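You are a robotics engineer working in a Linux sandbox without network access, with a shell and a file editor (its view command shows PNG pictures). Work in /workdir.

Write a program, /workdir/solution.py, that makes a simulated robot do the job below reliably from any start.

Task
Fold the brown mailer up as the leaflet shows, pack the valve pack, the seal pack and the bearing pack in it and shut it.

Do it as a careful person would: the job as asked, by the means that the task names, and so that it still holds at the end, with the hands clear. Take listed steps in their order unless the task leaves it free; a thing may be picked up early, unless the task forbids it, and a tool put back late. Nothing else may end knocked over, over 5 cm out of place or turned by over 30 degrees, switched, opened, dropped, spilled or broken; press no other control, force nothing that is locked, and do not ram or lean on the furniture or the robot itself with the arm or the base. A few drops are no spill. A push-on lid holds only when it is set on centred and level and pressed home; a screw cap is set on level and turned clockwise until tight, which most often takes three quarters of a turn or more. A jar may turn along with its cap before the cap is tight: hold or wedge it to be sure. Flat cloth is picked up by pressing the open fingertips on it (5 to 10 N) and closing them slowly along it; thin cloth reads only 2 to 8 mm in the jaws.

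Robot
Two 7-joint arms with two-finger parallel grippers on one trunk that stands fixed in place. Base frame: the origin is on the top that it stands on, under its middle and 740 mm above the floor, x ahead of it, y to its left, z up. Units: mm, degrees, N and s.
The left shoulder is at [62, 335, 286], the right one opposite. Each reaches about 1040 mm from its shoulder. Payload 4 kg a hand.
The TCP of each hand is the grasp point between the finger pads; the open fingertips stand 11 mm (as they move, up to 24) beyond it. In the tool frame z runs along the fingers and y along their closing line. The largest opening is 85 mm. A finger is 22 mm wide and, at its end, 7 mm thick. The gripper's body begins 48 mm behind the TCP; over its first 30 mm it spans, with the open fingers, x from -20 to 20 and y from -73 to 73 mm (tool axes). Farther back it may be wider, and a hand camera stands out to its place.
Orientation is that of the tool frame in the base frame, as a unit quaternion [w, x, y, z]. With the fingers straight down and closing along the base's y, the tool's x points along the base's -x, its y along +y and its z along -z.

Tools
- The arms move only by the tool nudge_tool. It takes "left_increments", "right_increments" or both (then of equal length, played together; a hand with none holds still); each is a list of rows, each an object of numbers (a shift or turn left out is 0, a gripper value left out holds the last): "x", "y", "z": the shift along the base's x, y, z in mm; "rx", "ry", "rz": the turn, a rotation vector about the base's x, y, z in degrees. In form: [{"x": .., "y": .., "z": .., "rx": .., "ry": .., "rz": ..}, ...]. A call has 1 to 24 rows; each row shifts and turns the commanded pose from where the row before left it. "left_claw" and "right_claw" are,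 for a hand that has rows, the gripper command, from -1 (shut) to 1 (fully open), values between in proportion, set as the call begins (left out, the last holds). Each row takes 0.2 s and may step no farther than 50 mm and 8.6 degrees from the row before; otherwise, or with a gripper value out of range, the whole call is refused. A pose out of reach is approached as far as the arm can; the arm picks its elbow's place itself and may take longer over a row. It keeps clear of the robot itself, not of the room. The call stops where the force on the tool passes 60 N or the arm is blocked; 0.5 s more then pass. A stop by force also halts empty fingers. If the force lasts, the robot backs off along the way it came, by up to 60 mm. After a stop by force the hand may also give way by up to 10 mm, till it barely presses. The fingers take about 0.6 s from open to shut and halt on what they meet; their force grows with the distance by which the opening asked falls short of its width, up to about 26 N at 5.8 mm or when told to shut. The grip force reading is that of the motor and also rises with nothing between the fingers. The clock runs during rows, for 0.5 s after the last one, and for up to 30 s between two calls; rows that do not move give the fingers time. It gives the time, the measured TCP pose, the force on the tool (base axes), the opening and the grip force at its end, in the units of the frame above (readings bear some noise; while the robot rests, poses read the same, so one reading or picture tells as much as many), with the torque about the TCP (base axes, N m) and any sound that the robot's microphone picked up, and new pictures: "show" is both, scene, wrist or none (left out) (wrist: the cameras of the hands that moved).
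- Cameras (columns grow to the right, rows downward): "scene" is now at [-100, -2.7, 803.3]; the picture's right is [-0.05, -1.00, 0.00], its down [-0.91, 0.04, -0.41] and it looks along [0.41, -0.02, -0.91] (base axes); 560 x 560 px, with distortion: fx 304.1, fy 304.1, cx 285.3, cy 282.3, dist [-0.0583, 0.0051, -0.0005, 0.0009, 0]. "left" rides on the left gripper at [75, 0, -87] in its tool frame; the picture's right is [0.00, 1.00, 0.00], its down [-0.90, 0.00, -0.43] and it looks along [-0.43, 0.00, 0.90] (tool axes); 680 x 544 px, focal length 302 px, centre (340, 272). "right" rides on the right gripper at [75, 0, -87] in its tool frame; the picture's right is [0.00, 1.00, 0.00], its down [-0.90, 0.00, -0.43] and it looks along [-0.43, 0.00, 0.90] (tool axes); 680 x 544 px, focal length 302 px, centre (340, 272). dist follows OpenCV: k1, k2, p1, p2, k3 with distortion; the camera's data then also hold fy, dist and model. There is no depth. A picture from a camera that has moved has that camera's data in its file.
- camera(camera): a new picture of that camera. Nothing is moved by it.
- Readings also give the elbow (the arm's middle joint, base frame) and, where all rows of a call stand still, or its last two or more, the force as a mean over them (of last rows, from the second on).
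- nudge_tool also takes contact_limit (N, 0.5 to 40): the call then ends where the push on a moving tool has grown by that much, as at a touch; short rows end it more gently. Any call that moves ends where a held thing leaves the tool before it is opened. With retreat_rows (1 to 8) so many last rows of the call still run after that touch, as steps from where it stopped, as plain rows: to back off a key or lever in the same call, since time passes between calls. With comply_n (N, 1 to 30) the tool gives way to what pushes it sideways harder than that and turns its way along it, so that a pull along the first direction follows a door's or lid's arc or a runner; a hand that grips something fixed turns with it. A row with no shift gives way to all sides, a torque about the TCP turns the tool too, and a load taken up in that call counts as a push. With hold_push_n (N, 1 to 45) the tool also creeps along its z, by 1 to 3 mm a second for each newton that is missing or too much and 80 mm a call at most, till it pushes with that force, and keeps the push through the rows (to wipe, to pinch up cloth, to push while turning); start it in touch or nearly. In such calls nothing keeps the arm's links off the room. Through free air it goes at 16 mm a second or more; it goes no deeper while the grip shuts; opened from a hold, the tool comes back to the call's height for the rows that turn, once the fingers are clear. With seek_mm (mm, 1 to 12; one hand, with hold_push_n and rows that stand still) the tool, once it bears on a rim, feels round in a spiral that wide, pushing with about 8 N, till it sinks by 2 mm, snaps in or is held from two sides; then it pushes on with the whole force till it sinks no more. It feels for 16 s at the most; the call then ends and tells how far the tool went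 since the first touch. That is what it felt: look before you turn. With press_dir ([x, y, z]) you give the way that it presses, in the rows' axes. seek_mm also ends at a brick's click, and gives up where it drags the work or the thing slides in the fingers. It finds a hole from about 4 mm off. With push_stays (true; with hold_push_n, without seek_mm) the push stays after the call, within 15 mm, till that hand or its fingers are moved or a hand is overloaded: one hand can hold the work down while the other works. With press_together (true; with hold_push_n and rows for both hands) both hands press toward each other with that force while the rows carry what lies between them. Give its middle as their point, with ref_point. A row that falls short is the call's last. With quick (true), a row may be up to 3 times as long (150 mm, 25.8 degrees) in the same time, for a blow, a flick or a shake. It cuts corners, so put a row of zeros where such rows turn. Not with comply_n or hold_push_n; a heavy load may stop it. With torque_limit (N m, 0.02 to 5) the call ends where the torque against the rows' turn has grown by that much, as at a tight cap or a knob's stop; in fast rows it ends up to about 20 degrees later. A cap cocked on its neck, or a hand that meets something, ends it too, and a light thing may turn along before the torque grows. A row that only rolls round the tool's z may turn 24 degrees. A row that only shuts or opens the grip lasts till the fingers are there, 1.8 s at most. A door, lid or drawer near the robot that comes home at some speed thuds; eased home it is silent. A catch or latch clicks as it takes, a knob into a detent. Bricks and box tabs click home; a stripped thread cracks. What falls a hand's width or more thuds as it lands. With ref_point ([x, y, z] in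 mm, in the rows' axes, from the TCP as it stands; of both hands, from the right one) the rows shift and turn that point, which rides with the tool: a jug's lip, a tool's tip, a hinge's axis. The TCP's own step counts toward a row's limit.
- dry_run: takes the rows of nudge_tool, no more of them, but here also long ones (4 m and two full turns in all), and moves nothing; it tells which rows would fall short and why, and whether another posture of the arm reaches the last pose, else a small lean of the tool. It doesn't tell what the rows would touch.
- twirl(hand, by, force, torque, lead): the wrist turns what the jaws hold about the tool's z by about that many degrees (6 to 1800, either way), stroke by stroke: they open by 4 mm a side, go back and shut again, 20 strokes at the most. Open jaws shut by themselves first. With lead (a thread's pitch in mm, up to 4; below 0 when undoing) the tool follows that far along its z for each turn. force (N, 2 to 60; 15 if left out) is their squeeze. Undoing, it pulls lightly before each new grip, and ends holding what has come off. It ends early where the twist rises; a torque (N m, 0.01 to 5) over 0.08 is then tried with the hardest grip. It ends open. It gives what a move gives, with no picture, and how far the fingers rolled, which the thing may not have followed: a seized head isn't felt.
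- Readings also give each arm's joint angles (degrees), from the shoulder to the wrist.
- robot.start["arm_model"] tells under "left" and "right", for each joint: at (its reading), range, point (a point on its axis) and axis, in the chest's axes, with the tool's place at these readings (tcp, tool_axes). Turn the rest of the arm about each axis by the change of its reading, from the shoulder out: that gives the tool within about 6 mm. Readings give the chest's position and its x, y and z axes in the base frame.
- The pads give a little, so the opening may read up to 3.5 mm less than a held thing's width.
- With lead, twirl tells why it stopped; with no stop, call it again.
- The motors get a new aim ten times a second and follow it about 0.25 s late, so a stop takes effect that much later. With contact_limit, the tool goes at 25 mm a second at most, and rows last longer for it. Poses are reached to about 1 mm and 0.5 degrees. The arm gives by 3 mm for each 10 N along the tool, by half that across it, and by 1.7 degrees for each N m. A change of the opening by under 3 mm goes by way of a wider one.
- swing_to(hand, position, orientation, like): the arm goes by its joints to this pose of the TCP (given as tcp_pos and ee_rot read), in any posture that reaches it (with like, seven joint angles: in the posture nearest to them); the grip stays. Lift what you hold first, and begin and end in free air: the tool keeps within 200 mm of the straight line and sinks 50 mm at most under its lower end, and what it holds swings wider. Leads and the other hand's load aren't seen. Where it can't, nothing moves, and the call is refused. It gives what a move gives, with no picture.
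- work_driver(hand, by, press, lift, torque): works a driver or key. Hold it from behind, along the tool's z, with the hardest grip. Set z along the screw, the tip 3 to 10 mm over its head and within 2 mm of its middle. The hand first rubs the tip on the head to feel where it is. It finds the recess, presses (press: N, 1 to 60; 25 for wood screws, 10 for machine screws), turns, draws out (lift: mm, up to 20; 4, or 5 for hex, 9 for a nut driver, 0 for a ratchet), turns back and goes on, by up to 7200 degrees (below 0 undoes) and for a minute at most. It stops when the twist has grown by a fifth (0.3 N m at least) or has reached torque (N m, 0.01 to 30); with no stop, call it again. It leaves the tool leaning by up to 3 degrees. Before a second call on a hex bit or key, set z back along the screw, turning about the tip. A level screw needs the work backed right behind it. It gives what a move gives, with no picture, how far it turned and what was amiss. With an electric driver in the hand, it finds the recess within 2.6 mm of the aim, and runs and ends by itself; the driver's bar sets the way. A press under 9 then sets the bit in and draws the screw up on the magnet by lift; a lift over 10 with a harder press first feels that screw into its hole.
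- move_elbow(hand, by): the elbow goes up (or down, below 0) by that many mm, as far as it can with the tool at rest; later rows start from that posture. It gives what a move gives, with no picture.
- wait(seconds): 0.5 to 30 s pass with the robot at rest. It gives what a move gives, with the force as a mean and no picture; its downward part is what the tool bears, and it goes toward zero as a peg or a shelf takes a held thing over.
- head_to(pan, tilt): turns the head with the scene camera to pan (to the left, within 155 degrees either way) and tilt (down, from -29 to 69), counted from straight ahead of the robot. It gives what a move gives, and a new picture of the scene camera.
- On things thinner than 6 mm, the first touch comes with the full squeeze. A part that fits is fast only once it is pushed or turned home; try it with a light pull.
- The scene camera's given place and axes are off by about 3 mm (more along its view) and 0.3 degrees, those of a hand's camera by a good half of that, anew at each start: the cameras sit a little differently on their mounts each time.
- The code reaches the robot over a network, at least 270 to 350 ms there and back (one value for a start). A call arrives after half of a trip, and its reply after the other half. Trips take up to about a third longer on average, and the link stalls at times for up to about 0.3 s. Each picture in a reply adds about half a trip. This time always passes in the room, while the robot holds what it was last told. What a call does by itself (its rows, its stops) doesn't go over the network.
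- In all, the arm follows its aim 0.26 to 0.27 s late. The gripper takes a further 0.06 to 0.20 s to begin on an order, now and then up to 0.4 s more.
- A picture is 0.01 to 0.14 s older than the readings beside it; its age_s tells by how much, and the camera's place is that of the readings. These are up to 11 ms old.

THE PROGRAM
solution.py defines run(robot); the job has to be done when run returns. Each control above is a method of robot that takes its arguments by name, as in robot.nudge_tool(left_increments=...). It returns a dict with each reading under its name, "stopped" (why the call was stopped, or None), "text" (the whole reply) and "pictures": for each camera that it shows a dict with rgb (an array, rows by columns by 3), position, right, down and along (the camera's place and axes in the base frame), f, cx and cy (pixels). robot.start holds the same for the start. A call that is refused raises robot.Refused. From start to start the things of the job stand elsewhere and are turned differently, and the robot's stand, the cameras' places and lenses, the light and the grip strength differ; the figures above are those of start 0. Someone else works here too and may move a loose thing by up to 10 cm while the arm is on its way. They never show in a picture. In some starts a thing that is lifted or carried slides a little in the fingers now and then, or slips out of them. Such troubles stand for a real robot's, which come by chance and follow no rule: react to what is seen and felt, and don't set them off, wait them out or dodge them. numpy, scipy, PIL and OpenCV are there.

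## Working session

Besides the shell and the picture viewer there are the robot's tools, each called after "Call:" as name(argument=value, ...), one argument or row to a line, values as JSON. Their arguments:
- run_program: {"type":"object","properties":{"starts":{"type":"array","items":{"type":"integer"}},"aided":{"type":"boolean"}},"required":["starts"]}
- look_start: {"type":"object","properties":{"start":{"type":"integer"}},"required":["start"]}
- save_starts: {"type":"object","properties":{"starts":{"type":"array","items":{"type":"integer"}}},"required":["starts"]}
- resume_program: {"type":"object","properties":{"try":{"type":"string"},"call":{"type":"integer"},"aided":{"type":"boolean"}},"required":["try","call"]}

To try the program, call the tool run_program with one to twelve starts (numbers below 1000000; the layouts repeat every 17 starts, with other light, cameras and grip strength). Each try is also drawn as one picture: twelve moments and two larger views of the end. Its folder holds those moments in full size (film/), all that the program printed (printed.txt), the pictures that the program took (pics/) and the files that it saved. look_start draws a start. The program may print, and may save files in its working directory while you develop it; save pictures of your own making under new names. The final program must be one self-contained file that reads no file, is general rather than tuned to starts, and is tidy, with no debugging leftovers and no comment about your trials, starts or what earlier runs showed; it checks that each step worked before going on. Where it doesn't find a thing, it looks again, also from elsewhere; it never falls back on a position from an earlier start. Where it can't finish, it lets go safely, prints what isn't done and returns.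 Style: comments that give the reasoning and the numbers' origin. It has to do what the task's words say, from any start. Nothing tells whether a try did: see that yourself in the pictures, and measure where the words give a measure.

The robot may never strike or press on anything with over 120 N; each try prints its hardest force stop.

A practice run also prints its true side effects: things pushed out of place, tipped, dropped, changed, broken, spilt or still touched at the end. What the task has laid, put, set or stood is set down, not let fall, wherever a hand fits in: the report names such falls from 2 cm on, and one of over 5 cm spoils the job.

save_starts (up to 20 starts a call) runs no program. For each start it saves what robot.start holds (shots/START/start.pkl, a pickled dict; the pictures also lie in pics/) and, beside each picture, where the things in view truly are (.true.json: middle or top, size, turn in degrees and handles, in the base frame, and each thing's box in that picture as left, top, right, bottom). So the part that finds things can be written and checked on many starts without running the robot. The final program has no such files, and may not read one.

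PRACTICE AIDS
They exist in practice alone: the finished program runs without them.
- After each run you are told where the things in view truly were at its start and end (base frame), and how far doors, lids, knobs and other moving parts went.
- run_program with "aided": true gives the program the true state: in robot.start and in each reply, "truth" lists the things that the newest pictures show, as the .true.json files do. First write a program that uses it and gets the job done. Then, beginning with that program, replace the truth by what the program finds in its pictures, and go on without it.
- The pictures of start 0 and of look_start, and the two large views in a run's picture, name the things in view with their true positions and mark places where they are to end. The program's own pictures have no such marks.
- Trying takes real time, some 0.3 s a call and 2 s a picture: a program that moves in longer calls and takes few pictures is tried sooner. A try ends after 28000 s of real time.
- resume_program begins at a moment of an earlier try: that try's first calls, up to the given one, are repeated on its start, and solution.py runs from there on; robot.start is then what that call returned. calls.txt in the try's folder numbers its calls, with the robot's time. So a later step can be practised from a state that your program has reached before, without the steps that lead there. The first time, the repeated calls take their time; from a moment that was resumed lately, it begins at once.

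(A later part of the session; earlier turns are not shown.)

```bash
cd /workdir && cat dev/plans.py
```

```text
# ------------------------------------------------------------------- plans
# Each way of doing a step is a Plan: hand poses in the mailer frame. A step
# offers many, with different leans and rolls of the hand, so that one of them
# suits an arm wherever the mailer lies.
# A way of holding also has the jaws' opening at each pose, the force to press
# with, and the folds that it brings about. push is the way in which a hand
# pushes, where that is not straight down.

Plan = collections.namedtuple("Plan", "poses opening cost push jaws newtons folds", defaults=(0, 0, None, (), 0, {}))

CAMERAS = (-V, V, U, -U)
GRIP_JAWS = 30.0
# The shut fingers end 22 by 15 mm; 6 mm farther up they are 26 mm thick.
FINGERTIP = np.array([(x, s * y, z) for y, z in ((7.5, 0), (13, -6)) for x in (-PAD_X, PAD_X) for s in (1, -1)])


def lean(out=0, back=0, camera=-V):
    """Tool axes of a hand that points down, its body leaning toward +u (out) and +v (back)."""
    return turn(U, -back) @ turn(V, out) @ frame(-W, camera)


def put(point, axes, part=END):
    """The TCP pose that puts a part of the tool on a point."""
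    return np.asarray(point, float) - axes @ part, axes


def standing(point, axes):
    """The shut fingers with their lowest corner at the point's height."""
    return put(np.asarray(point, float) - (FINGERTIP @ axes.T)[:, 2].min() * W, axes)


def against(box, panel, flat, axes):
    """The shut hand laid on a panel's outer face, its tip at that point of the blank or as near as it gets."""
    normal = -box.panel(panel)[0][:, 2]
    pose = put(box.on(panel, (*flat, 0)) + (FINGERTIP @ axes.T @ -normal).max() * normal, axes)
    face = box.on(panel, PANEL_POINTS[panel]) + HINGE_W * normal
    return shifted(pose, hand_overlap(pose, 0, face, normal) * normal)


def fingers_first(pose, box, panel, within=38):
    """Whether the fingertips, and not the hand's body, bear on the panel."""
    axes, shift = box.panel(panel)
    return (shift - pose[0] - pose[1] @ END) @ axes[:, 2] < within


def backed_off(pose, cloud, way, margin, opening=0):
    """The pose shifted along a way till it is clear of the cloud."""
    while hand_gap(pose, opening, cloud) < margin:
        pose = shifted(pose, 8 * way)
    return pose


def clears(poses, opening, clouds, margin=3.0):
    return all(hand_gap(p, opening, c) > margin for p, c in zip(poses, clouds))


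def above_table(poses, opening, least=7.0):
    return all(hand_corners(p, opening)[:, 2].min() > least for p in poses)


BITE, BITE_N = 8.0, 16.0
PRISED = (0, 2.5, 6, 11, 18, 26, 35, 45, 56, 67, 79, 91, 103, 115)


def prising(box, panel, edge, push, axes):
    """A flat panel prised up by its 3 mm edge to 115 degrees, from where it springs back to about 58.

    The second pose is on the table before the edge. The finger is then aimed a bite
    into it (the arm gives, up to 1.8 N a mm across the tool and 3.3 along it), so
    that friction carries the edge along its arc. A fresh crease resists with
    about 3 N at the edge, which takes a bite of at least 11 N."""
    corners = FINGERTIP[:4] @ axes.T
    lead = corners @ (push - 3 * W)
    part = END + FINGERTIP[:4][lead > lead.max() - 0.5].mean(0)
    edge = np.array([*edge, 0.0])
    poses = [put(edge + ahead * push + up * W, axes, part) for ahead, up in ((-7, 13), (-6, -1.2))]
    for angle in PRISED:
        point = box.folded(bent(panel, angle)).on(panel, edge + BITE * (1 - angle / 250) * push)
        poses.append(put(point - np.interp(angle, (0, 18), (1.2, 0.5)) * W, axes, part))
    return poses + [shifted(poses[-1], 30 * W - 22 * push)]


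def holds(states, places):
    """Ways to press the card on the table that stay clear of its raised parts in all these states."""
    cloud = np.vstack([state.points() for state in states])
    cloud = cloud[cloud[:, 2] > 6]
    plans = []
    for place, (out, back), camera in itertools.product(
            places, [(0, 0), (12, 0), (-12, 0), (0, 12), (0, -12), (22, 0), (-22, 0), (0, 22), (0, -22), (0, -36)], CAMERAS):
        pose = standing((*place, CARD), lean(out, back, camera))
        poses = [shifted(pose, 12 * W), shifted(pose, W)]
        if clears(poses, 0, [cloud] * 2, 2):
            cost = np.hypot(*np.subtract(place, places[0])) / 50 + np.hypot(out, back) / 6
            plans.append(Plan(poses, 0, cost, jaws=(0, 0), newtons=34))
    return plans


def side_folds(s, outer, roll):
    """Of the two creases beside the wall's top, the one next to the inner wall gives first."""
    return {("outer", s): outer, ("top", s): max(roll - 100, 0) * 9 / 8, ("inner", s): min(roll, 100) - max(roll - 100, 0) / 8}


# The four panels with a free edge that are short enough to be prised up:
# (way to the edge, its distance from the floor's middle, places along it).
# The places avoid the front wall's thumb notch and the inner walls' tabs.
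ENDS = {"front": (-V, FRONT_V, (30, -30, 65, -65)), "tuck": (V, TUCK_V, (0, 35, -35, 60, -60)),
        ("inner", 1): (U, INNER_U, (0,)), ("inner", -1): (-U, INNER_U, (0,))}


def bent(panel, angle):
    return side_folds(panel[1], 0, angle) if panel[0] == "inner" else {panel: angle}


def prisings(box, panel):
    """An end panel prised up, the narrow side of the fingers to its edge."""
    way, far, places = ENDS[panel]
    along = np.cross(way, W)
    plans = []
    for at, tilt, camera in itertools.product(places, (0, 15, -15, 28, -28), (way, -way)):
        axes = turn(way, tilt) @ frame(-W, camera)
        poses = prising(box, panel, (far * way + at * along)[:2], -way, axes)
        plans.append(Plan(poses, 0, abs(at) / 20 + abs(tilt) / 6, -way))
    return plans


def grips(states, panel, tilts=(0, 15, -15, 30, -30), jaws=GRIP_JAWS):
    """An end panel held between the pads, 33 mm deep, through these states; the first pose is the approach."""
    way, far, places = ENDS[panel]
    along = np.cross(way, W)
    clouds = [state.points(without=[panel]) for state in states]
    plans = []
    for at, tilt, camera in itertools.product(places, tilts, (along, -along)):
        grip = put((far - 33) * way + at * along + HINGE_W * W, turn(W, tilt) @ frame(-way, camera))
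        poses = [state.carry(panel, grip) for state in states]
        if clears(poses, 0, clouds) and above_table(poses[:1], jaws, 3):
            poses = [states[0].local(state.place(pose)) for state, pose in zip(states, poses)]
            plans.append(Plan([drawn(poses[0], 50), *poses], jaws, abs(at) / 20 + abs(tilt) / 6))
    return plans


def wall_pushes(box):
    """The front wall pushed from outside to 141 degrees, from where it springs back to about 80."""
    states = [box.folded({"front": a}) for a in (box.folds["front"], *range(63, 142, 13), 115, 92, 76)]
    plans = []
    for u, out, back, camera in itertools.product((35, -35, 70, -70), (0, 14, -14, 28, -28), (-10, -24), CAMERAS):
        poses = [against(state, "front", (u, -FLOOR_V - 47), lean(out, back, camera)) for state in states]
        if above_table(poses, 0) and fingers_first(poses[0], states[0], "front"):
            poses = [shifted(poses[0], -20 * V), *poses, shifted(poses[-1], -25 * V)]
            plans.append(Plan(poses, 0, abs(out) / 6 + abs(u) / 25 + 2 * abs(camera[0])))
    return plans


def sweeps(box, flap, angles, places, leans):
    """A flap swept round by the shut fingers. Leans are (out, back) at the start and at the end, and their cost."""
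    s = flap[1]
    states = [box.folded({flap: a}) for a in angles]
    clouds = [state.points(without=[flap]) for state in states]
    plans = []
    for (first, last, cost), camera in itertools.product(leans, CAMERAS):
        poses = []
        for state, place, cloud, share in zip(states, places, clouds, np.clip(np.maximum.accumulate(angles) / 110, 0, 1)):
            out, back = np.add(first, share * np.subtract(last, first))
            poses.append(against(state, flap, place, lean(s * out, back, camera)))
            if hand_gap(poses[-1], 0, cloud) < 1 or not fingers_first(poses[-1], state, flap):
                break
        else:
            if above_table(poses, 0):
                plans.append(Plan(poses, 0, cost))
    return plans


def ear_sweeps(box, name, s):
    """An ear swept to 150 degrees, from where it springs back to about 80.

    The finger starts at the ear's end, clear of the lid's wing, and ends low
    down, where it has little leverage on the wall. One that leans across the
    ear hooks over its top edge, and so starts higher."""
    k = 1 if name == "back ear" else -1
    angles = np.array([min(box.folds[name, s], 0) - 7, *range(10, 151, 20), 120, 90, 66])
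    plans = []
    for first, last in [(0, 0), (-12, -12), (-24, -24), (-30, -30), (-24, -14), (12, 12), (12 * k, 0), (0, -14)]:
        places = np.column_stack([s * (WALL_U + np.interp(angles, (0, 20, 60), (61, 56, 46))),
                                  k * (FLOOR_V + np.interp(angles, (20, 110), (46 if first * k < -20 else 37, 24)))])
        leans = [((out, first), (late, last), abs(out - 15) / 10 + abs(first - last) / 8 + abs(last) / 8)
                 for out, late in [(0, 0), (12, 12), (24, 12), (36, 24)]]
        plans += sweeps(box, (name, s), angles, places, leans)
    # A wing that is brushed stays bent and is in the way later; the back wall that bears it rises a little in the sweep.
    wing = np.vstack([box.folded({"back": box.folds["back"] + more}).on(("wing", s), PANEL_POINTS["wing", s]) for more in (-3, 5)])
    return [plan._replace(cost=plan.cost + max(12 - min(hand_gap(pose, 0, wing) for pose in plan.poses), 0)) for plan in plans]


def wing_sweeps(box, s):
    """A wing of the upright lid swept to 152 degrees; held there, it springs back to nearly a right angle."""
    angles = np.array([box.folds["wing", s] - 16, *range(12, 153, 20), 120, 90, 66])
    leans = [((out, first), (late, last), abs(out - 15) / 10 + abs(first - last) / 12)
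             for out, late in [(0, 0), (15, 15), (30, 30), (15, 30), (30, 15)]
             for first, last in [(0, -20), (0, -35), (-12, -25), (-12, -40), (12, -20)]]
    return sweeps(box, ("wing", s), angles, [(s * (LID_U + 41), BACK_V + 90)] * len(angles), leans)


def ear_holds(box, s):
    """Both long walls drawn upright and the box held down, by two fingertips on the top edges of this side's ears.

    The ears stand 5 mm too high for the roll while the walls lean out, and
    friction locks them there. They are also carried inward, so that the press
    falls inside the floor's edge and the box cannot tip; past 100 degrees they would slip
    back under the fingers. The roll may shove the box 4 mm this way, so the fingers stand that far outside."""
    goal = {"front": 93, "back": 93, ("front ear", s): 100, ("back ear", s): 100}
    plans = []
    for out, camera in itertools.product((0, -10, 10), (U, -U)):
        poses, jaws = [], []
        for share, press in ((0, -13), (0, 5), (0.35, 5), (0.7, 5), (0.95, 5)):
            state = box.folded({n: box.folds[n] + share * (a - box.folds[n]) for n, a in goal.items()})
            front, back = (state.on((n, s), (s * 151, k * 120, HINGE_W)) for n, k in (("front ear", -1), ("back ear", 1)))
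            jaws.append(min(back[1] - front[1] - PAD_T, 85))
            tips = (front + back) / 2 + (abs(front - back)[2] / 2 - press) * W + 4 * s * U
            poses.append(put(tips, lean(s * out, 0, camera), reach(jaws[-1]) * W))
        if clears(poses[:1], jaws[0], [box.points(without=[("front ear", s), ("back ear", s)])], 0):
            plans.append(Plan(poses, jaws[0], abs(out) / 6, jaws=jaws, newtons=11, folds=goal))
    return plans


ROLL_JAWS = (44.0, 30.0, 18.0, 9.3)
# Shares of the way at which an inner wall is bent in, and then half the angle between it and the outer wall.
BENDING, CLOSING = (0, 0.25, 0.5, 0.7, 0.87), (45, 38, 32, 27, 24, 22)


def rolls(box, s):
    """An inner wall rolled over: the upper finger bends it in, then the jaws slide down over both walls and close.

    While it bends the wall, the finger keeps to one spot, 35 mm from the crease, and follows the
    way that the two creases take by themselves; sliding, it would drag the box along.
    The hand ends leaning along the wall, so that the edge of its palm can press the wall's top."""
    outer, roll = box.folds["outer", s], box.folds["top", s] + box.folds["inner", s]
    way = [(outer - 8, roll - 12), *((outer + share * (90 - outer), roll + share ** 1.8 * (92 - roll)) for share in BENDING)]
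    lid = box.points(without=[n for n in PANELS if n not in ("lid", "tuck", ("wing", s))])
    wide, plans = ROLL_JAWS[0], []
    for first, last in itertools.product((-8, -16, -28), (-36, -40)):
        def astride(jaws, half, back):
            """Both fingertips on the V of the upright outer wall and the inner wall."""
            leg = (jaws / 2 - 3.15 - HINGE_W * cos(half)) / sin(half) if half else 50
            top = np.array([s * (FLOOR_U - 3.15 * cos(half)), 0, 65.2 + 3.15 * sin(half)])
            point = top + (leg * cos(half) - HINGE_W * sin(half)) * lean(s * half)[:, 2]
            return put(point - (8 + 0.8 * (back - first)) * V, turn(V, s * half) @ lean(0, back, -V), reach(jaws) * W)

        axes, poses = astride(wide, CLOSING[0], first)[1], []
        tip = np.array([(x, -np.sign(s * axes[0, 1]) * (wide / 2 + y), reach(wide)) for x in (-PAD_X, PAD_X) for y in (0, PAD_T)])
        for state in (box.folded(side_folds(s, *folds)) for folds in way):
            normal = state.panel(("inner", s))[0][:, 2]
            depth = tip @ axes.T @ normal
            point = state.on(("inner", s), (s * (TOP_U + 35), -8, 0)) - (depth.max() - depth.mean()) * normal
            poses.append(put(point, axes, tip.mean(0)))
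        poses += [astride(wide, half, back) for half, back in zip(CLOSING, np.linspace(first, last, len(CLOSING)))]
        poses += [astride(jaws, np.degrees(np.arcsin(max(jaws / 2 - 4.65, 0) / 46)).round(1), last) for jaws in ROLL_JAWS[1:]]
        if clears(poses, wide, [lid] * len(poses)) and above_table(poses, wide, 4):
            plans.append(Plan(poses, wide, abs(first + 8) / 6 + abs(last + 36) / 3))
    return plans


def tuck_holds(box):
    """The upright lid held by its tuck flap and pressed down, so that the box stays put."""
    return [Plan([*plan.poses, plan.poses[-1]], GRIP_JAWS, plan.cost, jaws=(GRIP_JAWS, GRIP_JAWS, 0), newtons=12)
            for plan in grips([box], "tuck")]


RIM_W, RIM_JAWS = 66.7, 62.0


def rim_holds():
    """The box pressed down by two fingertips on the outer edge of a side wall's top.

    From a lean of 26 degrees on, the block on the hand's back is out of the lid's way. Friction holds up to 25 degrees,
    both under the fingers and under the box, so the press slants inward by half the lean."""
    plans = []
    for s, v, out in itertools.product((1, -1), (14, -10), (26, 30)):
        pose = put((s * 103, v, RIM_W + 7 * sin(out)), lean(s * out, 0, s * U), (-PAD_X, 0, reach(RIM_JAWS)))
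        plans.append(Plan([shifted(pose, 14 * W), shifted(pose, W)], RIM_JAWS, (out - 26) / 2 - v / 10, lean(s * out / 2)[:, 2], (RIM_JAWS,) * 2, 32))
    return plans


def lid_down(box):
    """How far the lid is down from upright; the back wall's own lean counts too."""
    return box.folds["back"] + box.folds["lid"] - 90


def with_lid(box, down):
    return box.folded({"lid": down + 90 - box.folds["back"]})


def lid_pushes(box, down, rest):
    """The lid pushed so far down by the shut fingers on its outside, and let up again to where it will rest."""
    angles = (lid_down(box) - 12, *np.linspace(lid_down(box), down, 9), (down + rest) / 2, rest - 12)
    plans = []
    for u, out, back, camera in itertools.product((0, 35, -35), (0, 14, -14), (0, 12), CAMERAS):
        poses = [against(with_lid(box, a), "lid", (u, LID_V - 24), lean(out, back * (1 - a / 45), camera)) for a in angles]
        if fingers_first(poses[1], box, "lid"):
            plans.append(Plan(poses, 0, abs(u) / 20 + abs(out) / 4))
    return plans


SHUT_JAWS, TUCK_TOUCH = 52.0, 37.0


def shuttings(box):
    """The half-shut lid with its corner between the open fingers: one presses the lid, the other bends the tuck flap in.

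    The flap has to be past 103 degrees to get behind the front wall; the arm's give costs some 12
    more. It swings clear of that wall up to a lid angle of 60. Then the hand rocks back over the lid's finger."""
    lid, tuck = lid_down(box), box.folds["tuck"]
    way = [(lid - 8, tuck - 5), *zip(np.linspace(min(lid + 3, 58), np.clip(lid + 8, 53, 60), 6), np.linspace(tuck + 6, 120, 6)),
           (63, 120), (70, 120)]
    half, tips = SHUT_JAWS / 2, reach(SHUT_JAWS)
    plans = []
    for u, out, most, camera in itertools.product((0, 30, -30), (0, 12, -12), (10, -2), (U, -U)):
        poses = []
        for lid, tuck in way:
            state = with_lid(box, lid).folded({"tuck": tuck})
            back = 90 - lid - np.degrees(np.arcsin(TUCK_TOUCH * sin(tuck) / SHUT_JAWS))
            axes = turn(U, -min(back, most)) @ lean(out, 0, camera)
            side = np.sign(axes[1, 1])
            ends = np.array([(x, -side * (half + y), tips) for x in (-PAD_X, PAD_X) for y in (0, PAD_T)])
            normal = state.panel("tuck")[0][:, 2]
            depth = ends @ axes.T @ normal
            point = state.on("tuck", (u, LID_V + TUCK_TOUCH, 0)) - (depth.max() - depth[::2].mean()) * normal
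            poses.append(put(point, axes, ends[::2].mean(0)))
        for lid, from_corner, back in ((72, 48, -6), (76, 38, 6), (81, 34, 8), (86, 34, 6), (90, 34, 3), (93, 34, 2)):
            point = with_lid(box, lid).on("lid", (u, LID_V - from_corner, -PAD_X * sin(abs(out))))
            poses.append(put(point, turn(U, -back) @ lean(out, 0, camera), (0, side * half, tips)))
        cost = abs(u) / 12 + abs(out) / 2 + (10 - most) / 6
        plans.append(Plan([shifted(poses[0], 15 * W), *poses], SHUT_JAWS, cost))
    return plans


# ------------------------------------------------------------------- steps
# A Step: the ways of doing it, the ways of holding the mailer meanwhile, and
# the folds that it should leave. A crease that was bent to some angle springs
# back by 0.45 of it and 3 degrees more, and by 8 less after 10 s there.

CREEP = 10
Step = collections.namedtuple("Step", "plans holds folds")


def side_holds(s, states):
    return holds(states, [(-45 * s, -10), (0, -10), (-70 * s, -10), (-45 * s, 20)])


def prising_up(box, panel):
    if panel == "front":
        holding = holds([box.folded({"front": 100})], [(u, v) for v in (35, 52) for u in (30, -30, 70, -70)])
    else:
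        holding = side_holds(panel[1], [box.folded(side_folds(panel[1], 90, 135))])
    return Step(prisings(box, panel), holding, bent(panel, 58 if panel == "front" else 48))


# Straight stretches of the flat blank's edge on the +u side, each with the way to push it.
EDGES = [((215, 61.7), -V), ((215, -61.7), V), ((WING_U, 210), -U), ((92.5, 283), -U), ((167.3, -96), -U), ((124, -126), V)]


def swung(box, pivot, angle):
    """The mailer turned about one of its points."""
    about = box.to_base((*pivot, 0))
    return box.moved(*(about + turn(W, angle) @ (box.origin - about))[:2], box.yaw + angle)


def swinging(box, pivot, angle):
    """The flat blank turned about a finger that presses it lightly, by another that pushes its edge."""
    states = [swung(box, pivot, a) for a in np.linspace(0, angle, 1 + abs(angle) // 5)]
    plans = []
    for (edge, push), s, tilt, side in itertools.product(EDGES, (1, -1), (0, 18, -18), (1, -1)):
        edge, push = np.array([s * edge[0], edge[1], 0]), push * (s, 1, 1)
        if np.cross(edge - (*pivot, 0), push)[2] * np.sign(angle) > 130:
            pose = standing(edge - PAD_X * push - 1.5 * W, turn(push, tilt) @ frame(-W, side * push))
            poses = [box.local(state.place(pose)) for state in states]
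            clear = states[-1].place(shifted(pose, 15 * W - 8 * push))
            plans.append(Plan([shifted(pose, 15 * W - 8 * push), shifted(pose, -8 * push), *poses, box.local(clear)], 0, abs(tilt) / 6))
    return Step(plans, [hold._replace(newtons=10) for hold in holds([box], [pivot])], {})


MIDDLE = np.array([0, 70.0, 0])


def towed(box, goal, bow=(0, 0), long_way=False):
    """States on the way to the goal's place: the blank turns about its middle, which follows a bow."""
    spin = wrap(goal.yaw - box.yaw)
    start = np.array([*box.to_base(MIDDLE)[:2], box.yaw])
    way = np.array([*(goal.to_base(MIDDLE)[:2] - start[:2]), spin - 360 * np.sign(spin) * long_way])
    count = max(1, (np.hypot(*way[:2]) + 2 * np.hypot(*bow)) / 25, abs(way[2]) / 5)
    places = [start + t * way + 4 * t * (1 - t) * np.array([*bow, 0]) for t in np.linspace(0, 1, int(np.ceil(count)) + 1)]
    return [box.moved(*((x, y) - turn(W, yaw)[:2] @ MIDDLE), yaw) for x, y, yaw in places]


# The front wall in hand is carried at 80 degrees. Before it is let go it is bent
# to 112 anew, so that it rests at about 58 for the next finger to get behind it.
CARRIED, LEFT_OFF, CARRY_JAWS = 80, (88, 96, 104, 112, 96, 80, 68), 72.0
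TIP_UP, TIP_OVER = range(10, 101, 10), (107, 114, 121, 128, 135, 141)
TIP_BACK = (130, 120, 105, 90, 76, 62, 48, 36, 24, 12, 0)


def front_grips(box, states=()):
    """Grips on the front wall: the approach, the carrying pose, the poses of letting go, then those for these states."""
    carried = [box.folded({"front": a}) for a in (CARRIED, *LEFT_OFF)]
    return [plan._replace(opening=CARRY_JAWS) for plan in grips([*carried, *states], "front")]


def tipping_states(box):
    """The floor tipped over the lid and laid back with the back wall standing.

    The front wall is opened out meanwhile, so that the hand that holds it need hardly turn."""
    angles = [(a, a) for a in (*TIP_UP, *TIP_OVER)] + [(a, max(a, 76)) for a in TIP_BACK]
    return [box.folded({"floor": a, "back": back, "front": CARRIED - 0.84 * a}) for a, back in angles]


def tipping(box):
    """The back wall carries too much card to be prised up, so the floor is bent up from it instead."""
    states = tipping_states(box)
    holding = holds(states[len(TIP_UP) - 3:len(TIP_UP)], [(u, v) for v in (115, 150) for u in (45, -45, 80, -80)])
    return Step(front_grips(box, states), [hold._replace(newtons=20) for hold in holding], {"back": 69})


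def overfolding(box):
    holding = holds([box.folded({"front": 141})], [(u, v) for v in (15, 30) for u in (45, -45, 75, -75)])
    return Step(wall_pushes(box), holding, {"front": 80})


def ear_folding(box, ear):
    """The sweep also pushes the ear's wall a little farther up."""
    wall = PANELS[ear][0]
    holding = side_holds(ear[1], [box.folded({ear: a}) for a in (120, 150)])
    return Step(ear_sweeps(box, *ear), holding, {ear: 78, wall: max(box.folds[wall], min(box.folds[wall] + 4, 76))})


ROLL_LEFT = 18


def outer_lifting(box, s):
    """The outer wall lifted by the inner one, which hangs on it.

    Wide jaws take in an inner wall that is up to 18 degrees flatter than the grip, and so the hand stays off the table."""
    outer = box.folds["outer", s]
    roll = max(box.folds["top", s] + box.folds["inner", s], 58 - outer)
    states = [box.folded(side_folds(s, max(a, outer), np.interp(a, (45, 96), (roll, ROLL_LEFT)))) for a in (*range(0, 97, 8), 80, 65, 50)]
    holding = side_holds(s, [box.folded(side_folds(s, 90, 135))])
    return Step(grips(states, ("inner", s), jaws=52.0), holding, side_folds(s, 47, 46))


UPRIGHT = {"front": 90, "back": 90}


def rolling(box, s):
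    """The first side that is rolled locks both long walls upright; till then the other hand keeps them so."""
    if not box.rolled():
        holding = ear_holds(box, -s)
    else:
        holding = side_holds(s, [box.folded(side_folds(s, 90, a)) for a in (90, 135)])
    locked = UPRIGHT | {ear: 90 for ear in EARS if ear[1] == s} | side_folds(s, 90, 180)
    return Step(rolls(box.folded({"back": 92}), s), holding, locked)


def wing_folding(box, s):
    return Step(wing_sweeps(box, s), tuck_holds(box), {("wing", s): 86})


def tuck_folding(box):
    """The hand that bends the tuck flap draws the lid back meanwhile, to have room to turn."""
    tucks, lids = (*range(10, 111, 10), 90, 70, 55), (*np.linspace(-2, -22, 11), -18, -14, -10)
    states = [box.folded({"tuck": max(tuck, box.folds["tuck"]), "lid": lid}) for tuck, lid in zip(tucks, lids)]
    return Step(grips([box, *states], "tuck", (0, 20, -20, 40, -40, 55, -55)), rim_holds(), {"tuck": 55, "lid": -5})


def lid_lowering(box, down=82, rest=45):
    """At 82 degrees the wings are in and the tuck flap is just over the front wall."""
    return Step(lid_pushes(box, down, rest), rim_holds(), {"lid": with_lid(box, rest).folds["lid"]})


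def shutting(box):
    return Step(shuttings(box), rim_holds(), {"lid": with_lid(box, 91).folds["lid"], "tuck": 88})


def rehearsal():
    """The steps that are done at the work place, each with the mailer as it should be before it."""
    box = Mailer(0, 0, 0, {"front": 58, "back": 69})
    for step, *part in [(overfolding,), *((ear_folding, ear) for ear in EARS),
                        (prising_up, ("inner", 1)), (outer_lifting, 1), (prising_up, ("inner", -1)), (outer_lifting, -1),
                        (rolling, 1), (rolling, -1), (wing_folding, 1), (wing_folding, -1), (tuck_folding,), (lid_lowering,), (shutting,)]:
        step = step(box, *part)
        yield box, step
        box = box.folded(step.folds)


# ------------------------------------------------------- moving the packs
# Pack frame: origin under its middle, x along it, z up.

# Place along the box and the hand's lean there. The knuckles are wider than the
# room beside the side walls, so the outer two packs are set down on their inner
# edge; the narrowest goes between them last.
BERTHS = {"valve pack": (-58, 20), "seal pack": (57, -20), "bearing pack": (-1, 0)}


def berth(box, name, width):
    """The pose of a pack as it touches the box's floor."""
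    u, tilt = BERTHS[name]
    edge = np.sign(tilt) * width / 2 * U
    return box.place((edge - turn(V, tilt) @ edge + (u, -3, CARD), turn(V, tilt) @ turn(W, 90)))


def stowed(pack, box):
    """Whether a pack lies in the box, clear of where the wings and the tuck flap go down."""
    u, v, _ = box.from_base(pack.corners()).T
    return abs(u).max() < 90 and -54 < v.min() and v.max() < 70


def grasps(pack):
    """Ways to grip a pack across its width, or lengthwise if it is short, as poses in its own frame."""
    length, width, height = pack.size
    plans = []
    for (across, spin), tilt, camera in itertools.product(((width, 0), (length, 90)), (0, 15, -15, 30, -30, 45, -45), (U, -U)):
        axes = turn(W, spin) @ turn(V, tilt) @ frame(-W, camera)
        pose = put((0, 0, max(height - 11, 1 + PAD_X * sin(abs(tilt)))), axes, reach(across) * W)
        if across < 65:
            plans.append(Plan([pose], min(across + 26, 85), abs(tilt) / 3 + spin / 30, jaws=(across,)))
    return plans


def within(outer, pose):
    """A pose that is given in the frame of another, in the base frame."""
    return outer[0] + outer[1] @ pose[0], outer[1] @ pose[1]
```

```bash
cd /workdir && cat dev/x3.py dev/q41.py dev/q43.py dev/q44.py dev/q45.py dev/mk.sh dev/mock.py dev/rl.py; ls runs | tail -30; cat runs/062*/printed.txt | head -40
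```

```text
import pickle
def run(robot):
    np.set_printoptions(precision=0,suppress=True,linewidth=200)
    d=pickle.load(open('/workdir/data/x3.pkl','rb')); rig=Rig(robot); h='right'; arm=rig.arms[h]
    for x in HANDS: rig.take_posture(x,25)
    rig.stroke('left',[shifted(rig.aim['left'],(0,150,100))])
    keep=rig.reply; rig.reply=d['start']; p=rig.pose(h); rig.reply=keep
    def swing(pose):
        q=arm.joints(pose); x,y,z,w=Rotation.from_matrix(pose[1]).as_quat().tolist(); t=rig.reply['time_s']; a=rig.angles(h)
        dev=[np.linalg.norm(arm.chain(a+(q-a)*s)[0][7]-(1-s)*arm.chain(a)[0][7]-s*arm.chain(q)[0][7]) for s in (.25,.5,.75)]
        try: rig.reply=robot.swing_to(hand=h,position=pose[0].tolist(),orientation=[w,x,y,z],like=q.tolist())
        except robot.Refused as e: print('refused',e); return
        rig.settle(h); print('swing',pose[0],a,'->',rig.angles(h),'plan',q,'dev',round(max(dev)),'t',round(rig.reply['time_s']-t,1),'off',np.round(gap(pose,rig.pose(h)),1),rig.reply['stopped'],rig.reply['text'][:60].split('\n')[0])
    swing(shifted(p,230*W)); rig.stroke(h,[p]); swing(p)
    path=[p]
    for r in d['rows']:
        v=np.array(list(r.values())); path.append((path[-1][0]+v[:3],Rotation.from_rotvec(v[3:],degrees=True).as_matrix()@path[-1][1]))
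    for a,b in ((1,18),(18,20),(20,22),(22,25)):
        print('pred',arm.drift(rig.angles(h),increments([rig.aim[h],*path[a:b]]))[-1]); rig.stroke(h,path[a:b]); swing(path[b-1])
    path=path[-1:]
    for r in d['stroke']:
        v=np.array(list(r.values())); path.append((path[-1][0]+v[:3],Rotation.from_rotvec(v[3:],degrees=True).as_matrix()@path[-1][1]))
    print('pred',arm.drift(rig.angles(h),increments(path))[-1]); rig.stroke(h,path[1:]); swing(path[-1])
# posture of one arm over calls: RUN hand from to
exec(open('/workdir/dev/rl.py').read())
d,h,a,b=sys.argv[1],sys.argv[2],int(sys.argv[3]),int(sys.argv[4])
L,rig=load_run(d); L,rig,sc,ch=load_snap(d,min(k for k in L['snaps'] if k!='taken')); arm=rig.arms[h]
for c,n,k,x in L['replies']:
    if a<=c<=b and h+'_elbow' in x and n!='head_to':
        rig.reply=x; q=arm.joints(rig.pose(h))
        print(c,n[:6],len(k.get(h+'_increments',[])) or k.get('by',''),'tcp',np.round(x[h+'_tcp_pos']),'elb',np.round(x[h+'_elbow']),arm.elbow(q).round(),np.round(x[h+'_joint angles']),q.round(),sc.room.gap(rig.joint_places(h)).round()[3],[l[:150] for l in x['text'].split('\n') if 'reach' in l or 'elbow went' in l or 'blocked' in l][:1] if not os.environ.get('Q') else '')
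exec(open('/workdir/dev/rl.py').read())
def load_scene(d):
    L,rig=load_run(d); S=pickle.load(open(f'runs/{d}/scene.pkl','rb')); sc=Scene(rig); rig.reply=S['reply']; rig.aim={h:rig.pose(h) for h in HANDS}
    sc.room=Room.__new__(Room); vars(sc.room).update(S['room']); sc.room.table=Rectangle.__new__(Rectangle); vars(sc.room.table).update(S['table']); rig.obstacles.append(sc.room.gap)
    sc.box=Mailer(*S['box']); sc.packs={n:Pack(*p[:4]) for n,p in S['packs'].items()}
    return rig,sc,Chooser(rig,sc.room)
if __name__=='__main__' and len(sys.argv)>1:
  for d in sys.argv[1:]:
    rig,sc,ch=load_scene(d); t=time.time()
    W_=ch.work_places(); print(d,[(w.x,w.y,w.yaw) for w in W_],round(time.time()-t))
    for w in W_[:2]:
        t=time.time(); tips=list(itertools.islice(ch.tipping_places(w),25)); print([(round(b.x),round(b.y),round(b.yaw),round(y.score),ch.can_leave(b,y)) for b,y in tips[:8]],len(tips),round(time.time()-t))
sys_argv=__import__('sys').argv; d=sys_argv[1]; del sys_argv[1:]
exec(open('/workdir/dev/q43.py').read())
rig,sc,ch=load_scene(d); work=Mailer(305,0,90); states=tipping_states(work)[-7:]
t=time.time(); n=0; R=[]
for x,y,yaw in itertools.product(range(300,500,10),range(-480,441,20),range(15,166,10)):
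    box=Mailer(x,y,yaw)
    way=[s.moved(x,y,yaw) for s in states]
    if ch.card_gap(way[1:2])<=0 or ch.card_gap(way)<=0: continue
    n+=1
    if tips:=ch.tips(box,-10): R.append((round(tips[0].score),x,y,yaw,round(ch.card_gap(way))))
print(n,len(R),time.time()-t)
for lo,hi in ((-500,-150),(-150,100),(100,260),(260,500)):
  print('y',lo,hi)
  for r in sorted([r for r in R if lo<=r[2]<hi],key=lambda r:-min(r[0],14)-min(r[4],14))[:7]:
    box=Mailer(*r[1:4]); print(r,[bool(ch.tow(states[-1].moved(*r[1:4]),work,ch.grips,(sp,))) for sp in (8,0)],ch.can_leave(box,ch.tips(box,-10)[0]),bool(ch.direct_way(sc.box,box)))
exec(open('/workdir/dev/rl.py').read())
for d,call in (('061_start115',168),('061_start107',None)):
    L,_=load_run(d); 
    if call is None: call=[k for k in L['snaps'] if k!='taken' and 165<k<175][0]
    L,rig,sc,ch=load_snap(d,call); box=sc.box; step=ear_folding(box,('back ear',-1)); print(d,call,len(step.plans))
    paths=placed(box,[p.poses for p in step.plans])
    for h in HANDS:
        for score,plan,balls in ch.ranked(h,step.plans,paths)[:9]:
            q=rig.arms[h].joints(box.place(stack(plan.poses))); a=plan.poses[0][1]
            print(h,round(score),'cost',round(plan.cost),np.round(a[:,2],2),np.round(a[:,0],1),'q5',q[[0,3,6,9,11],4].round(),'q6',q[[0,3,6,9,11],5].round())
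    print([(round(w.score),w.hand) for w in ch.pairings(step,box)])
cd /workdir; export OMP_NUM_THREADS=1 OPENBLAS_NUM_THREADS=1
echo "$@" | tr ' ' '\n' | xargs -P2 -I{} sh -c 'timeout 500 python3 -u dev/mock.py {} > mock/{}.out 2>&1'
for n in "$@"; do cat mock/$n.out; done | sed 's/fold_ear_be+ fold_ear_fe+ fold_ear_be- fold_ear_fe-/EARS/; s/prise_i+ bend_outer_lifting_1 prise_i- bend_outer_lifting_-1/SIDES/; s/fold_wing_1 fold_wing_-1 bend_tuck_folding/FLAPS/; s/overfold EARS SIDES roll_1 roll_-1/BOX/; s/_spare_places/-sp/g; s/_berths/-IN/g; s/carry_//g; s/prise_front haul drag tip_floor drag/WALLS/' | cut -c1-500
# offline stand-in for the robot: kinematics only; vision is stubbed
import os, pickle, json, numpy as np
from scipy.spatial.transform import Rotation
os.chdir('/workdir')
class Mock:
    class Refused(Exception): pass
    def __init__(s,n,ns):
        s.ns=ns; s.start=pickle.load(open(f'/workdir/shots/{n}/start.pkl','rb')); s.t=0; s.calls=0
        s.d=pickle.load(open(f'data/scene{n}.pkl','rb')); s.start|=s.d['reply']; s.start.pop('truth',None)
        s.arms={h:ns['Arm'](s.start,h) for h in ('left','right')}
        s.P={}; s.w={'left':85,'right':85}
        for h in s.arms:
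            w,x,y,z=s.start[h+'_ee_rot']; s.P[h]=(np.array(s.start[h+'_tcp_pos']),Rotation.from_quat([x,y,z,w]).as_matrix())
    def reply(s,stopped=None):
        r=dict(s.start); r['stopped']=stopped; r['text']='click click'; r['time_s']=s.t; s.calls+=1; r['pictures']={}
        for h,(p,R) in s.P.items():
            x,y,z,w=Rotation.from_matrix(R).as_quat(); r[h+'_tcp_pos']=list(p); r[h+'_ee_rot']=[w,x,y,z]; r[h+'_gripper_width']=max(s.w[h],3)
            r[h+'_joint angles']=list(s.arms[h].joints(s.P[h])); r[h+'_elbow']=s.arms[h].elbow(s.arms[h].joints(s.P[h]))
        return r
    def nudge_tool(s,**k):
        n=0; worst={}
        for h in s.P:
            if h+'_claw' in k: s.w[h]=(k[h+'_claw']+1)*42.5
            n=max(n,len(k.get(h+'_increments',[])))
        assert 1<=n<=24
        stop=None
        if k.get('contact_limit',9)<4: n=max(1,int(n*(.6 if n<10 else .93))); stop='touch'
        for i in range(n):
            B={}
            for h in s.P:
                if h+'_increments' in k:
                    r=k[h+'_increments'][i]; d=np.array([r.get(a,0) for a in ('x','y','z','rx','ry','rz')])
                    assert np.linalg.norm(d[:3])<=50 and np.linalg.norm(d[3:])<=8.6
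                    s.P[h]=(s.P[h][0]+d[:3],Rotation.from_rotvec(d[3:],degrees=True).as_matrix()@s.P[h][1])
                j=s.arms[h].joints(s.P[h])
                sl=s.arms[h].slack(j)
                if sl<0: worst[h]=min(worst.get(h,(99,)),(round(sl),str(j.round())))
                B[h]=s.arms[h].balls(s.P[h],j,s.w[h])
                g=(s.ns['post_gap'](B[h][6:,:3])-B[h][6:,3]).min()
                if g<0: worst[h+' post']=min(worst.get(h+' post',(99,)),(round(g),))
            g=s.ns['ball_gap'](*B.values())
            if g<0: worst['arms']=min(worst.get('arms',(99,)),(round(g),))
        s.t+=n*.2+.9
        if worst: s.ns['say']('!! MOCK call',s.calls,worst,brief=True)
        return s.reply(stop)
    def move_elbow(s,**k): return s.reply()
    def wait(s,seconds): s.t+=seconds; return s.reply()
def build(n,log):
    src=''.join(open(f'dev/{f}.py').read() for f in 'core rig see scene plans place job'.split())
    ns={'MOCK':True,'LOG':log,'TAIL':99}; exec(compile(src,'solution.py','exec'),ns); m=Mock(n,ns); S=ns['Scene']; d=m.d
    def survey(sc):
        sc.room=ns['Room'].__new__(ns['Room']); vars(sc.room).update(d['room']); sc.room.table=ns['Rectangle'].__new__(ns['Rectangle']); vars(sc.room.table).update(d['table'])
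        sc.box=ns['Mailer'](*d['box']); sc.packs={k:ns['Pack'](*p[:4]) for k,p in d['packs'].items()}; sc.rig.obstacles.append(sc.room.gap); sc.park()
    def look(sc): m.t+=2.5; return sc.box
    def search(sc,name,last=None): m.t+=2.5; return last
    S.survey,S.look,S.search=survey,look,search
    R=ns['Rig']; w=R.width; J=ns['Job']; c=J.reach_over; held=[0]
    def reach_over(j,name,t): r=c(j,name,t); held[0]=r[1].jaws[0]; return r
    J.reach_over=reach_over; R.width=lambda r,h: held[0] if h in r.gripping and held[0] else w(r,h); cy=J.carry
    def carry(j,*a):
        try: return cy(j,*a)
        finally: held[0]=0
    J.carry=carry
    bite=[np.zeros(3)]; R.force=lambda r,h: np.array([0,0,34.]) if h in r.pressing else bite[0]; R.commanded=lambda r,h: r.pose(h)
    def brace(r,h,n,way,against=np.zeros(3)): bite[0]=-against/.45
    R.brace=brace; pr=J.prise
    def prise(j,p):
        pr(j,p); bite[0]=np.zeros(3)
    J.prise=prise
    def press_home(j,h,p): j.rig.stroke(h,[p]*2,0); j.clicks=2; return True
    J.press_home=press_home
    if os.path.exists('data/reh.pkl') and not os.environ.get('FRESH'):
        ns['rehearsal']=lambda:[(ns['Mailer'](0,0,0,f),ns['Step']([ns['Plan'](*p) for p in s[0]],[ns['Plan'](*p) for p in s[1]],g)) for f,s,g in pickle.load(open('data/reh.pkl','rb'))]
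    exec(compile(open('dev/dbg.py').read(),'dbg.py','exec'),ns)
    return ns,m
if __name__=='__main__':
    import sys
    os.makedirs('mock',exist_ok=True)
    for n in sys.argv[1:]:
        ns,m=build(int(n),f'mock/{n}.txt'); print('start',n,end=': '); ns['run'](m)
exec(open('/workdir/dev/lib2.py').read())
def load_run(d):
    L=pickle.load(open(f'runs/{d}/log.pkl','rb')); r=Rb(); r.start=L['start']; return L,Rig(r)
def texts(L,*calls):
    for c,n,k,x in L['replies']:
        if c in calls: print(c,n,{a:(len(b) if isinstance(b,list) else b) for a,b in k.items()},x['stopped'],'\n',x['text'][:420])
def views_of(d,L,rig,call):
    """the three views of the look that began after this call"""
    lk=[l for l in L['looks'] if l['call']==call][0]; eyes=Eyes(rig); eyes.mounts,eyes.doubt,eyes.levels=lk['mounts'],lk['doubt'],dict(lk['levels'])
    files={}
    for f in sorted(glob.glob(f'runs/{d}/pics/*.json')):
        if not f.endswith('true.json'): j=json.load(open(f)); files.setdefault((tuple(np.round(j['position'],1)),j.get('age_s')),[]).append(f[:-5]+'.png')
    views=[]
    for c,n,k,x in L['replies']:
        if call<c<=call+3:
            if n=='head_to': rig.reply=x
            for cam,p in x['pictures'].items():
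                f=files[tuple(np.round(p['position'],1)),p.get('age_s')]; f=min(f,key=lambda q: abs(int(os.path.basename(q).split('_')[0])-c-8))
                views.append(eyes.view(cam,p|{'rgb':np.array(Image.open(f).convert('RGB'))}))
    return lk,eyes,views
def overlay(views,boxes,name='pics/m.png',w=620,mask=False):
    ims=[]
    for v in views:
        im=v.rgb.copy()
        if mask:
            bad=(v.silhouette(boxes[0])>0)&~v.hidden&~v.card; im[bad]=(255,0,255); im[v.hidden]//=2
        for b,col in zip(boxes,((255,255,0),(0,255,255))):
            for f in b.faces()[::2]: cv2.polylines(im,[np.clip(v.project(f),-5000,5000).round().astype(np.int32)],True,col)
        ims.append(cv2.resize(im,(680,544)) if v.camera!='scene' else cv2.resize(im[120:440,80:480],(680,544)))
    sheet(ims,3,w,name)
def load_snap(d,call):
    L,rig=load_run(d); s=L['snaps'][call]; S=pickle.load(open(f'runs/{d}/scene.pkl','rb')); sc=Scene(rig); vars(rig).update(s['rig']); rig.reply=s['reply']
    sc.room=Room.__new__(Room); vars(sc.room).update(S['room']); sc.room.table=Rectangle.__new__(Rectangle); vars(sc.room.table).update(S['table']); rig.obstacles.append(sc.room.gap)
    sc.box=Mailer(*s['box']); sc.doubts=s['doubts']; sc.packs={n:Pack(*p[:4]) for n,p in s['packs'].items()}
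    return L,rig,sc,Chooser(rig,sc.room)
055_start83
055_start84
057_start83
058_start100
058_start101
058_start85
058_start86
058_start87
058_start88
058_start90
058_start91
058_start92
058_start95
058_start96
058_start98
059_start90
060_start98
061_start102
061_start104
061_start105
061_start106
061_start107
061_start108
061_start109
061_start111
061_start112
061_start115
061_start116
061_start118
062_start115
swing [329. 186. 269.] [ 47.  23.   0.  87.  -0.  70. 134.] -> [62. 40.  0. 56.  0. 84. 94.] plan [62. 40. -0. 56. -0. 84. 94.] dev 13 t 3.0 off [0. 0.] None time_s: 8.0
swing [329. 186.  39.] [62. 52. -1. 76.  0. 51. 94.] -> [62. 52. -1. 76.  0. 51. 94.] plan [62. 52. -0. 76. -0. 52. 94.] dev 0 t 1.1 off [0. 0.] None time_s: 11.1
pred [ 53.  19.  -2. 114. -45.  39.  56.]
swing [198. 121. 205.] [ 52.  20.  -4. 114. -45.  39.  58.] -> [ 52.  20.  -4. 114. -45.  38.  57.] plan [ 56.  19.  -0. 114. -46.  39.  58.] dev 0 t 1.0 off [1. 0.] None time_s: 16.3
pred [ 52.  16.  -3. 121. -51.  34.  52.]
swing [193. 100. 202.] [ 52.  16.  -3. 121. -51.  34.  52.] -> [ 52.  16.  -3. 120. -51.  34.  51.] plan [ 55.  16.  -0. 121. -53.  35.  53.] dev 0 t 1.0 off [1. 0.] None time_s: 18.6
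pred [ 49.  21.  -7. 126. -64.  26.  62.]
swing [192.  92. 159.] [ 42.  21. -15. 126. -60.  24.  60.] -> [ 53.  20.  -2. 126. -66.  28.  65.] plan [ 54.  20.  -0. 126. -67.  29.  66.] dev 2 t 1.7 off [1. 0.] None time_s: 21.5
pred [  53.   38.   -7.  127. -110.   21.  110.]
swing [182. 123.  55.] [  54.   38.   -6.  127. -109.   22.  109.] -> [  60.   38.    1.  127. -107.   27.  106.] plan [  59.   38.   -0.  127. -107.   26.  106.] dev 0 t 1.3 off [1. 0.] None time_s: 24.7
pred [ 62.  47.  15.  95. -51.  46.  50.]
swing [280. 183.  56.] [ 61.  47.  14.  94. -53.  47.  51.] -> [ 53.  47.  -0.  93. -41.  41.  43.] plan [ 53.  47.  -0.  94. -42.  40.  43.] dev 3 t 1.7 off [0. 0.] None time_s: 29.5
```

```bash
cd /workdir && cat dev/scene.py
```

```text
# --------------------------------------------------------------- the scene

# A pack counts as found from SURE on. A fit is poor if more than STRAY of its outline shows no card;
# the finished box is smaller, and its shaded inside shows little colour.
SURE, STRAY = 0.5, 0.06
# Degrees by which a fold may be off: of a panel that was just worked on, and of one that is locked in.
MOVED, LOCKED = 15.0, 1.5
# The same in mm for the place: of a mailer that was held or left alone, and of one that has slid.
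STAYED, SLID = 1.5, 6.0


def is_good(fit):
    return fit.stray < STRAY * (1 + fit.box.rolled()) and fit.edges > 60


def preferred(views, fit, other):
    """The fit that was expected, unless the other takes in a tenth more card, or some more and fits clearly more edges."""
    own, gain = agreement(views, fit.box), agreement(views, other.box) - agreement(views, fit.box)
    return other if gain > 0.1 * abs(own) or gain > 0 and other.edges > 1.15 * fit.edges else fit


class Scene:
    """What is known of the room, the mailer and the packs that lie about, and the looks that keep it true."""

    def __init__(self, rig):
        self.rig, self.eyes = rig, Eyes(rig)
        self.room, self.box, self.packs = None, None, {}
        # box is the mailer as expected, seen the mailer at the last look that fitted well.
        self.seen, self.in_doubt, self.doubts = None, False, {}

    def cloud(self, without=None):
        """Points on all that a hand could brush."""
        return np.vstack([self.box.to_base(self.box.points()), *(pack.points() for name, pack in self.packs.items() if name != without)])

    def head_view(self, pan, tilt=60):
        return self.eyes.view("scene", self.rig.turn_head(pan, tilt))

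    def head_to(self, point):
        """The head turns about an axis 160 mm behind the origin, 800 mm up."""
        x, y = point[0] + 160, point[1]
        return self.head_view(np.degrees(np.arctan2(y, x)), min(np.degrees(np.arctan2(800, np.hypot(x, y) - 60)), 68))

    def panorama(self):
        return [self.head_view(pan) for pan in (-125, -60, 125, 60, 0)]

    def survey(self):
        rig, eyes = self.rig, self.eyes
        views = [eyes.view(camera, rig.robot.start["pictures"][camera]) for camera in CAMERA_NAMES]
        for hand in HANDS:
            rig.take_posture(hand, 25)
        for _ in range(2):
            views += self.panorama()
            table = find_table([view for view in views if view.camera == "scene"])
            self.box = table and find_blank(views, table)
            if self.box:
                break
            # The arms may hide it: they go straight up, and all cameras look again.
            rig.play({hand: [shifted(rig.aim[hand], 120 * W)] for hand in HANDS})
            views += [eyes.view(hand) for hand in HANDS]
        else:
            raise Trouble("the mailer is not in sight")
        eyes.learn_colours(views, self.box)
        fit = eyes.fit(views, self.box, {}, 8)
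        eyes.adopt(fit)
        self.box = self.seen = fit.box
        self.room = Room([view for view in views if view.camera == "scene"], table, self.box)
        rig.obstacles.append(lambda points: self.room.gap(points))
        # From where they wait, the arms hide other parts of the table.
        self.park()
        views += [self.head_to(foot) for foot, *_ in self.room.leaflets if foot[0] > 0] + [eyes.view(hand) for hand in HANDS]
        self.room = Room([view for view in views if view.camera == "scene"], table, self.box)
        self.find_packs(PACK_SIZES, itertools.chain([views], self.tour()))

    def park(self, hands=HANDS):
        return self.rig.go({hand: pose for hand in hands if (pose := self.rig.parked(hand))}, self.cloud())

    def expect(self, folds, doubt=MOVED):
        """Take these creases to be folded about so till the next look. Those that were never bent stay flat."""
        self.box = self.box.folded(folds)
        self.doubts |= {name: doubt for name, angle in folds.items() if angle}

    def look(self):
        """Find the mailer's place and folds anew, starting from what is expected."""
        eyes = self.eyes
        views = [self.head_to(self.box.origin), *map(eyes.view, HANDS)]
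        fit = preferred(views, *(self.fitted(views, self.box, far) for far in (STAYED, SLID)))
        if is_good(fit) and fit.edges > 150 and not any(self.box.folds[ear] for ear in EARS):
            eyes.adopt(fit)
        guesses = self.other_guesses(views)
        while not is_good(fit) and (guess := next(guesses, None)):
            fit = preferred(views, fit, self.fitted(views, guess, SLID))
        # Card creeps, a panel may still lean on the finger that bent it, and what stays hidden stays in doubt.
        self.doubts |= {name: max(np.hypot(fit.spread[name], 2.5), 0.6 * doubt) for name, doubt in self.doubts.items()
                        if doubt > LOCKED and fit.spread[name] < 3.3}
        self.doubts = {name: doubt for name, doubt in self.doubts.items() if name not in EARS}
        self.box, self.in_doubt = fit.box, not is_good(fit)
        self.seen = self.seen if self.in_doubt else self.box
        return self.box

    def other_guesses(self, views):
        """The last step may have come to nothing, the mailer may have slid, or someone may have moved it."""
        earlier = [self.seen] * (self.seen is not self.box)
        yield from earlier
        yield climbed(views, self.box)
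        if not any(self.seen.folds.values()) and (blank := find_blank(views, self.room.table)):
            yield blank.folded(self.box.folds)
        for box in [self.box, *earlier]:
            yield climbed(views, sought(views, box))

    def fitted(self, views, guess, far):
        """The better of two fits: from the guess, and from the folds that a sweep of each doubtful panel finds."""
        other = guess
        for name in PANELS:
            if self.doubts.get(name, 0) > MOVED / 2:
                found = swept(views, other, name)
                # From 45 degrees on an ear is seen against other card; then the way it was folded tells more than its outline.
                if name not in EARS or found.folds[name] < 45:
                    other = found
        guesses = [guess, other][:1 + (max(abs(other.folds[name] - guess.folds[name]) for name in PANELS) > 10)]
        loose = {name: min(doubt, 4) if name in EARS else doubt for name, doubt in self.doubts.items()}
        fits = [self.eyes.fit(views, box, loose, far) for box in guesses]
        return max(fits, key=lambda fit: agreement(views, fit.box))

    def tour(self):
        """Views from ever new places: each hand looks into the box, if that stands, and down all round its arm's foot."""
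        places = [(hand, self.rig.overhead(hand, bearing, 380, 240)) for bearing in (0, 65, -50, 130) for hand in HANDS]
        if self.box.rolled():
            inside = [(hand, self.box.place(((0, 0, 130), frame(-W, side)))) for hand in HANDS for side in (U, -U, -V)]
            places.insert(0, max(inside, key=lambda item: self.rig.survey(item[0], stack(item[1:]), 85)[0][0]))
        for hand, pose in places:
            if self.rig.go({hand: pose}, self.cloud()):
                yield [self.eyes.view(hand), self.head_to(pose[0])]

    def search(self, name, last=None):
        """A pack, looked for from where the hands are and then from elsewhere; it may have been moved or have tumbled."""
        rig = self.rig
        near = last[:2] if last else min((rig.pose(hand)[0] for hand in HANDS), key=lambda place: place[2])
        views = [*map(self.eyes.view, HANDS), self.head_to(near)]
        pack, odds = fit_pack(views, name, [last[:2]], self.room.open, last.size != PACK_SIZES[name]) if last else (None, 0)
        if odds > SURE:
            self.packs[name] = pack
        else:
            self.find_packs([name], itertools.chain([views], self.tour()), tumbled=True)
        return self.packs.get(name)

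    def rule_out(self, name):
        """What no arm can get to may be something else that looks like the pack, so that spot is searched no more."""
        self.room.open &= ~grown(painted([self.packs.pop(name).footprint()]), 3)

    def find_packs(self, names, looks, tumbled=False):
        """Go on looking till each of these packs has been seen well; failing that, the best sight of it counts."""
        sure = dict.fromkeys(names, 0)
        for name in names:
            self.packs.pop(name, None)
        for views in looks:
            seeds = pack_seeds(views, self.room.open)
            for name in [name for name in names if sure[name] < SURE]:
                pack, odds = fit_pack(views, name, seeds, self.room.open, tumbled)
                if pack and odds > sure[name]:
                    self.packs[name], sure[name] = pack, odds
            if min(sure.values()) >= SURE:
                return
```

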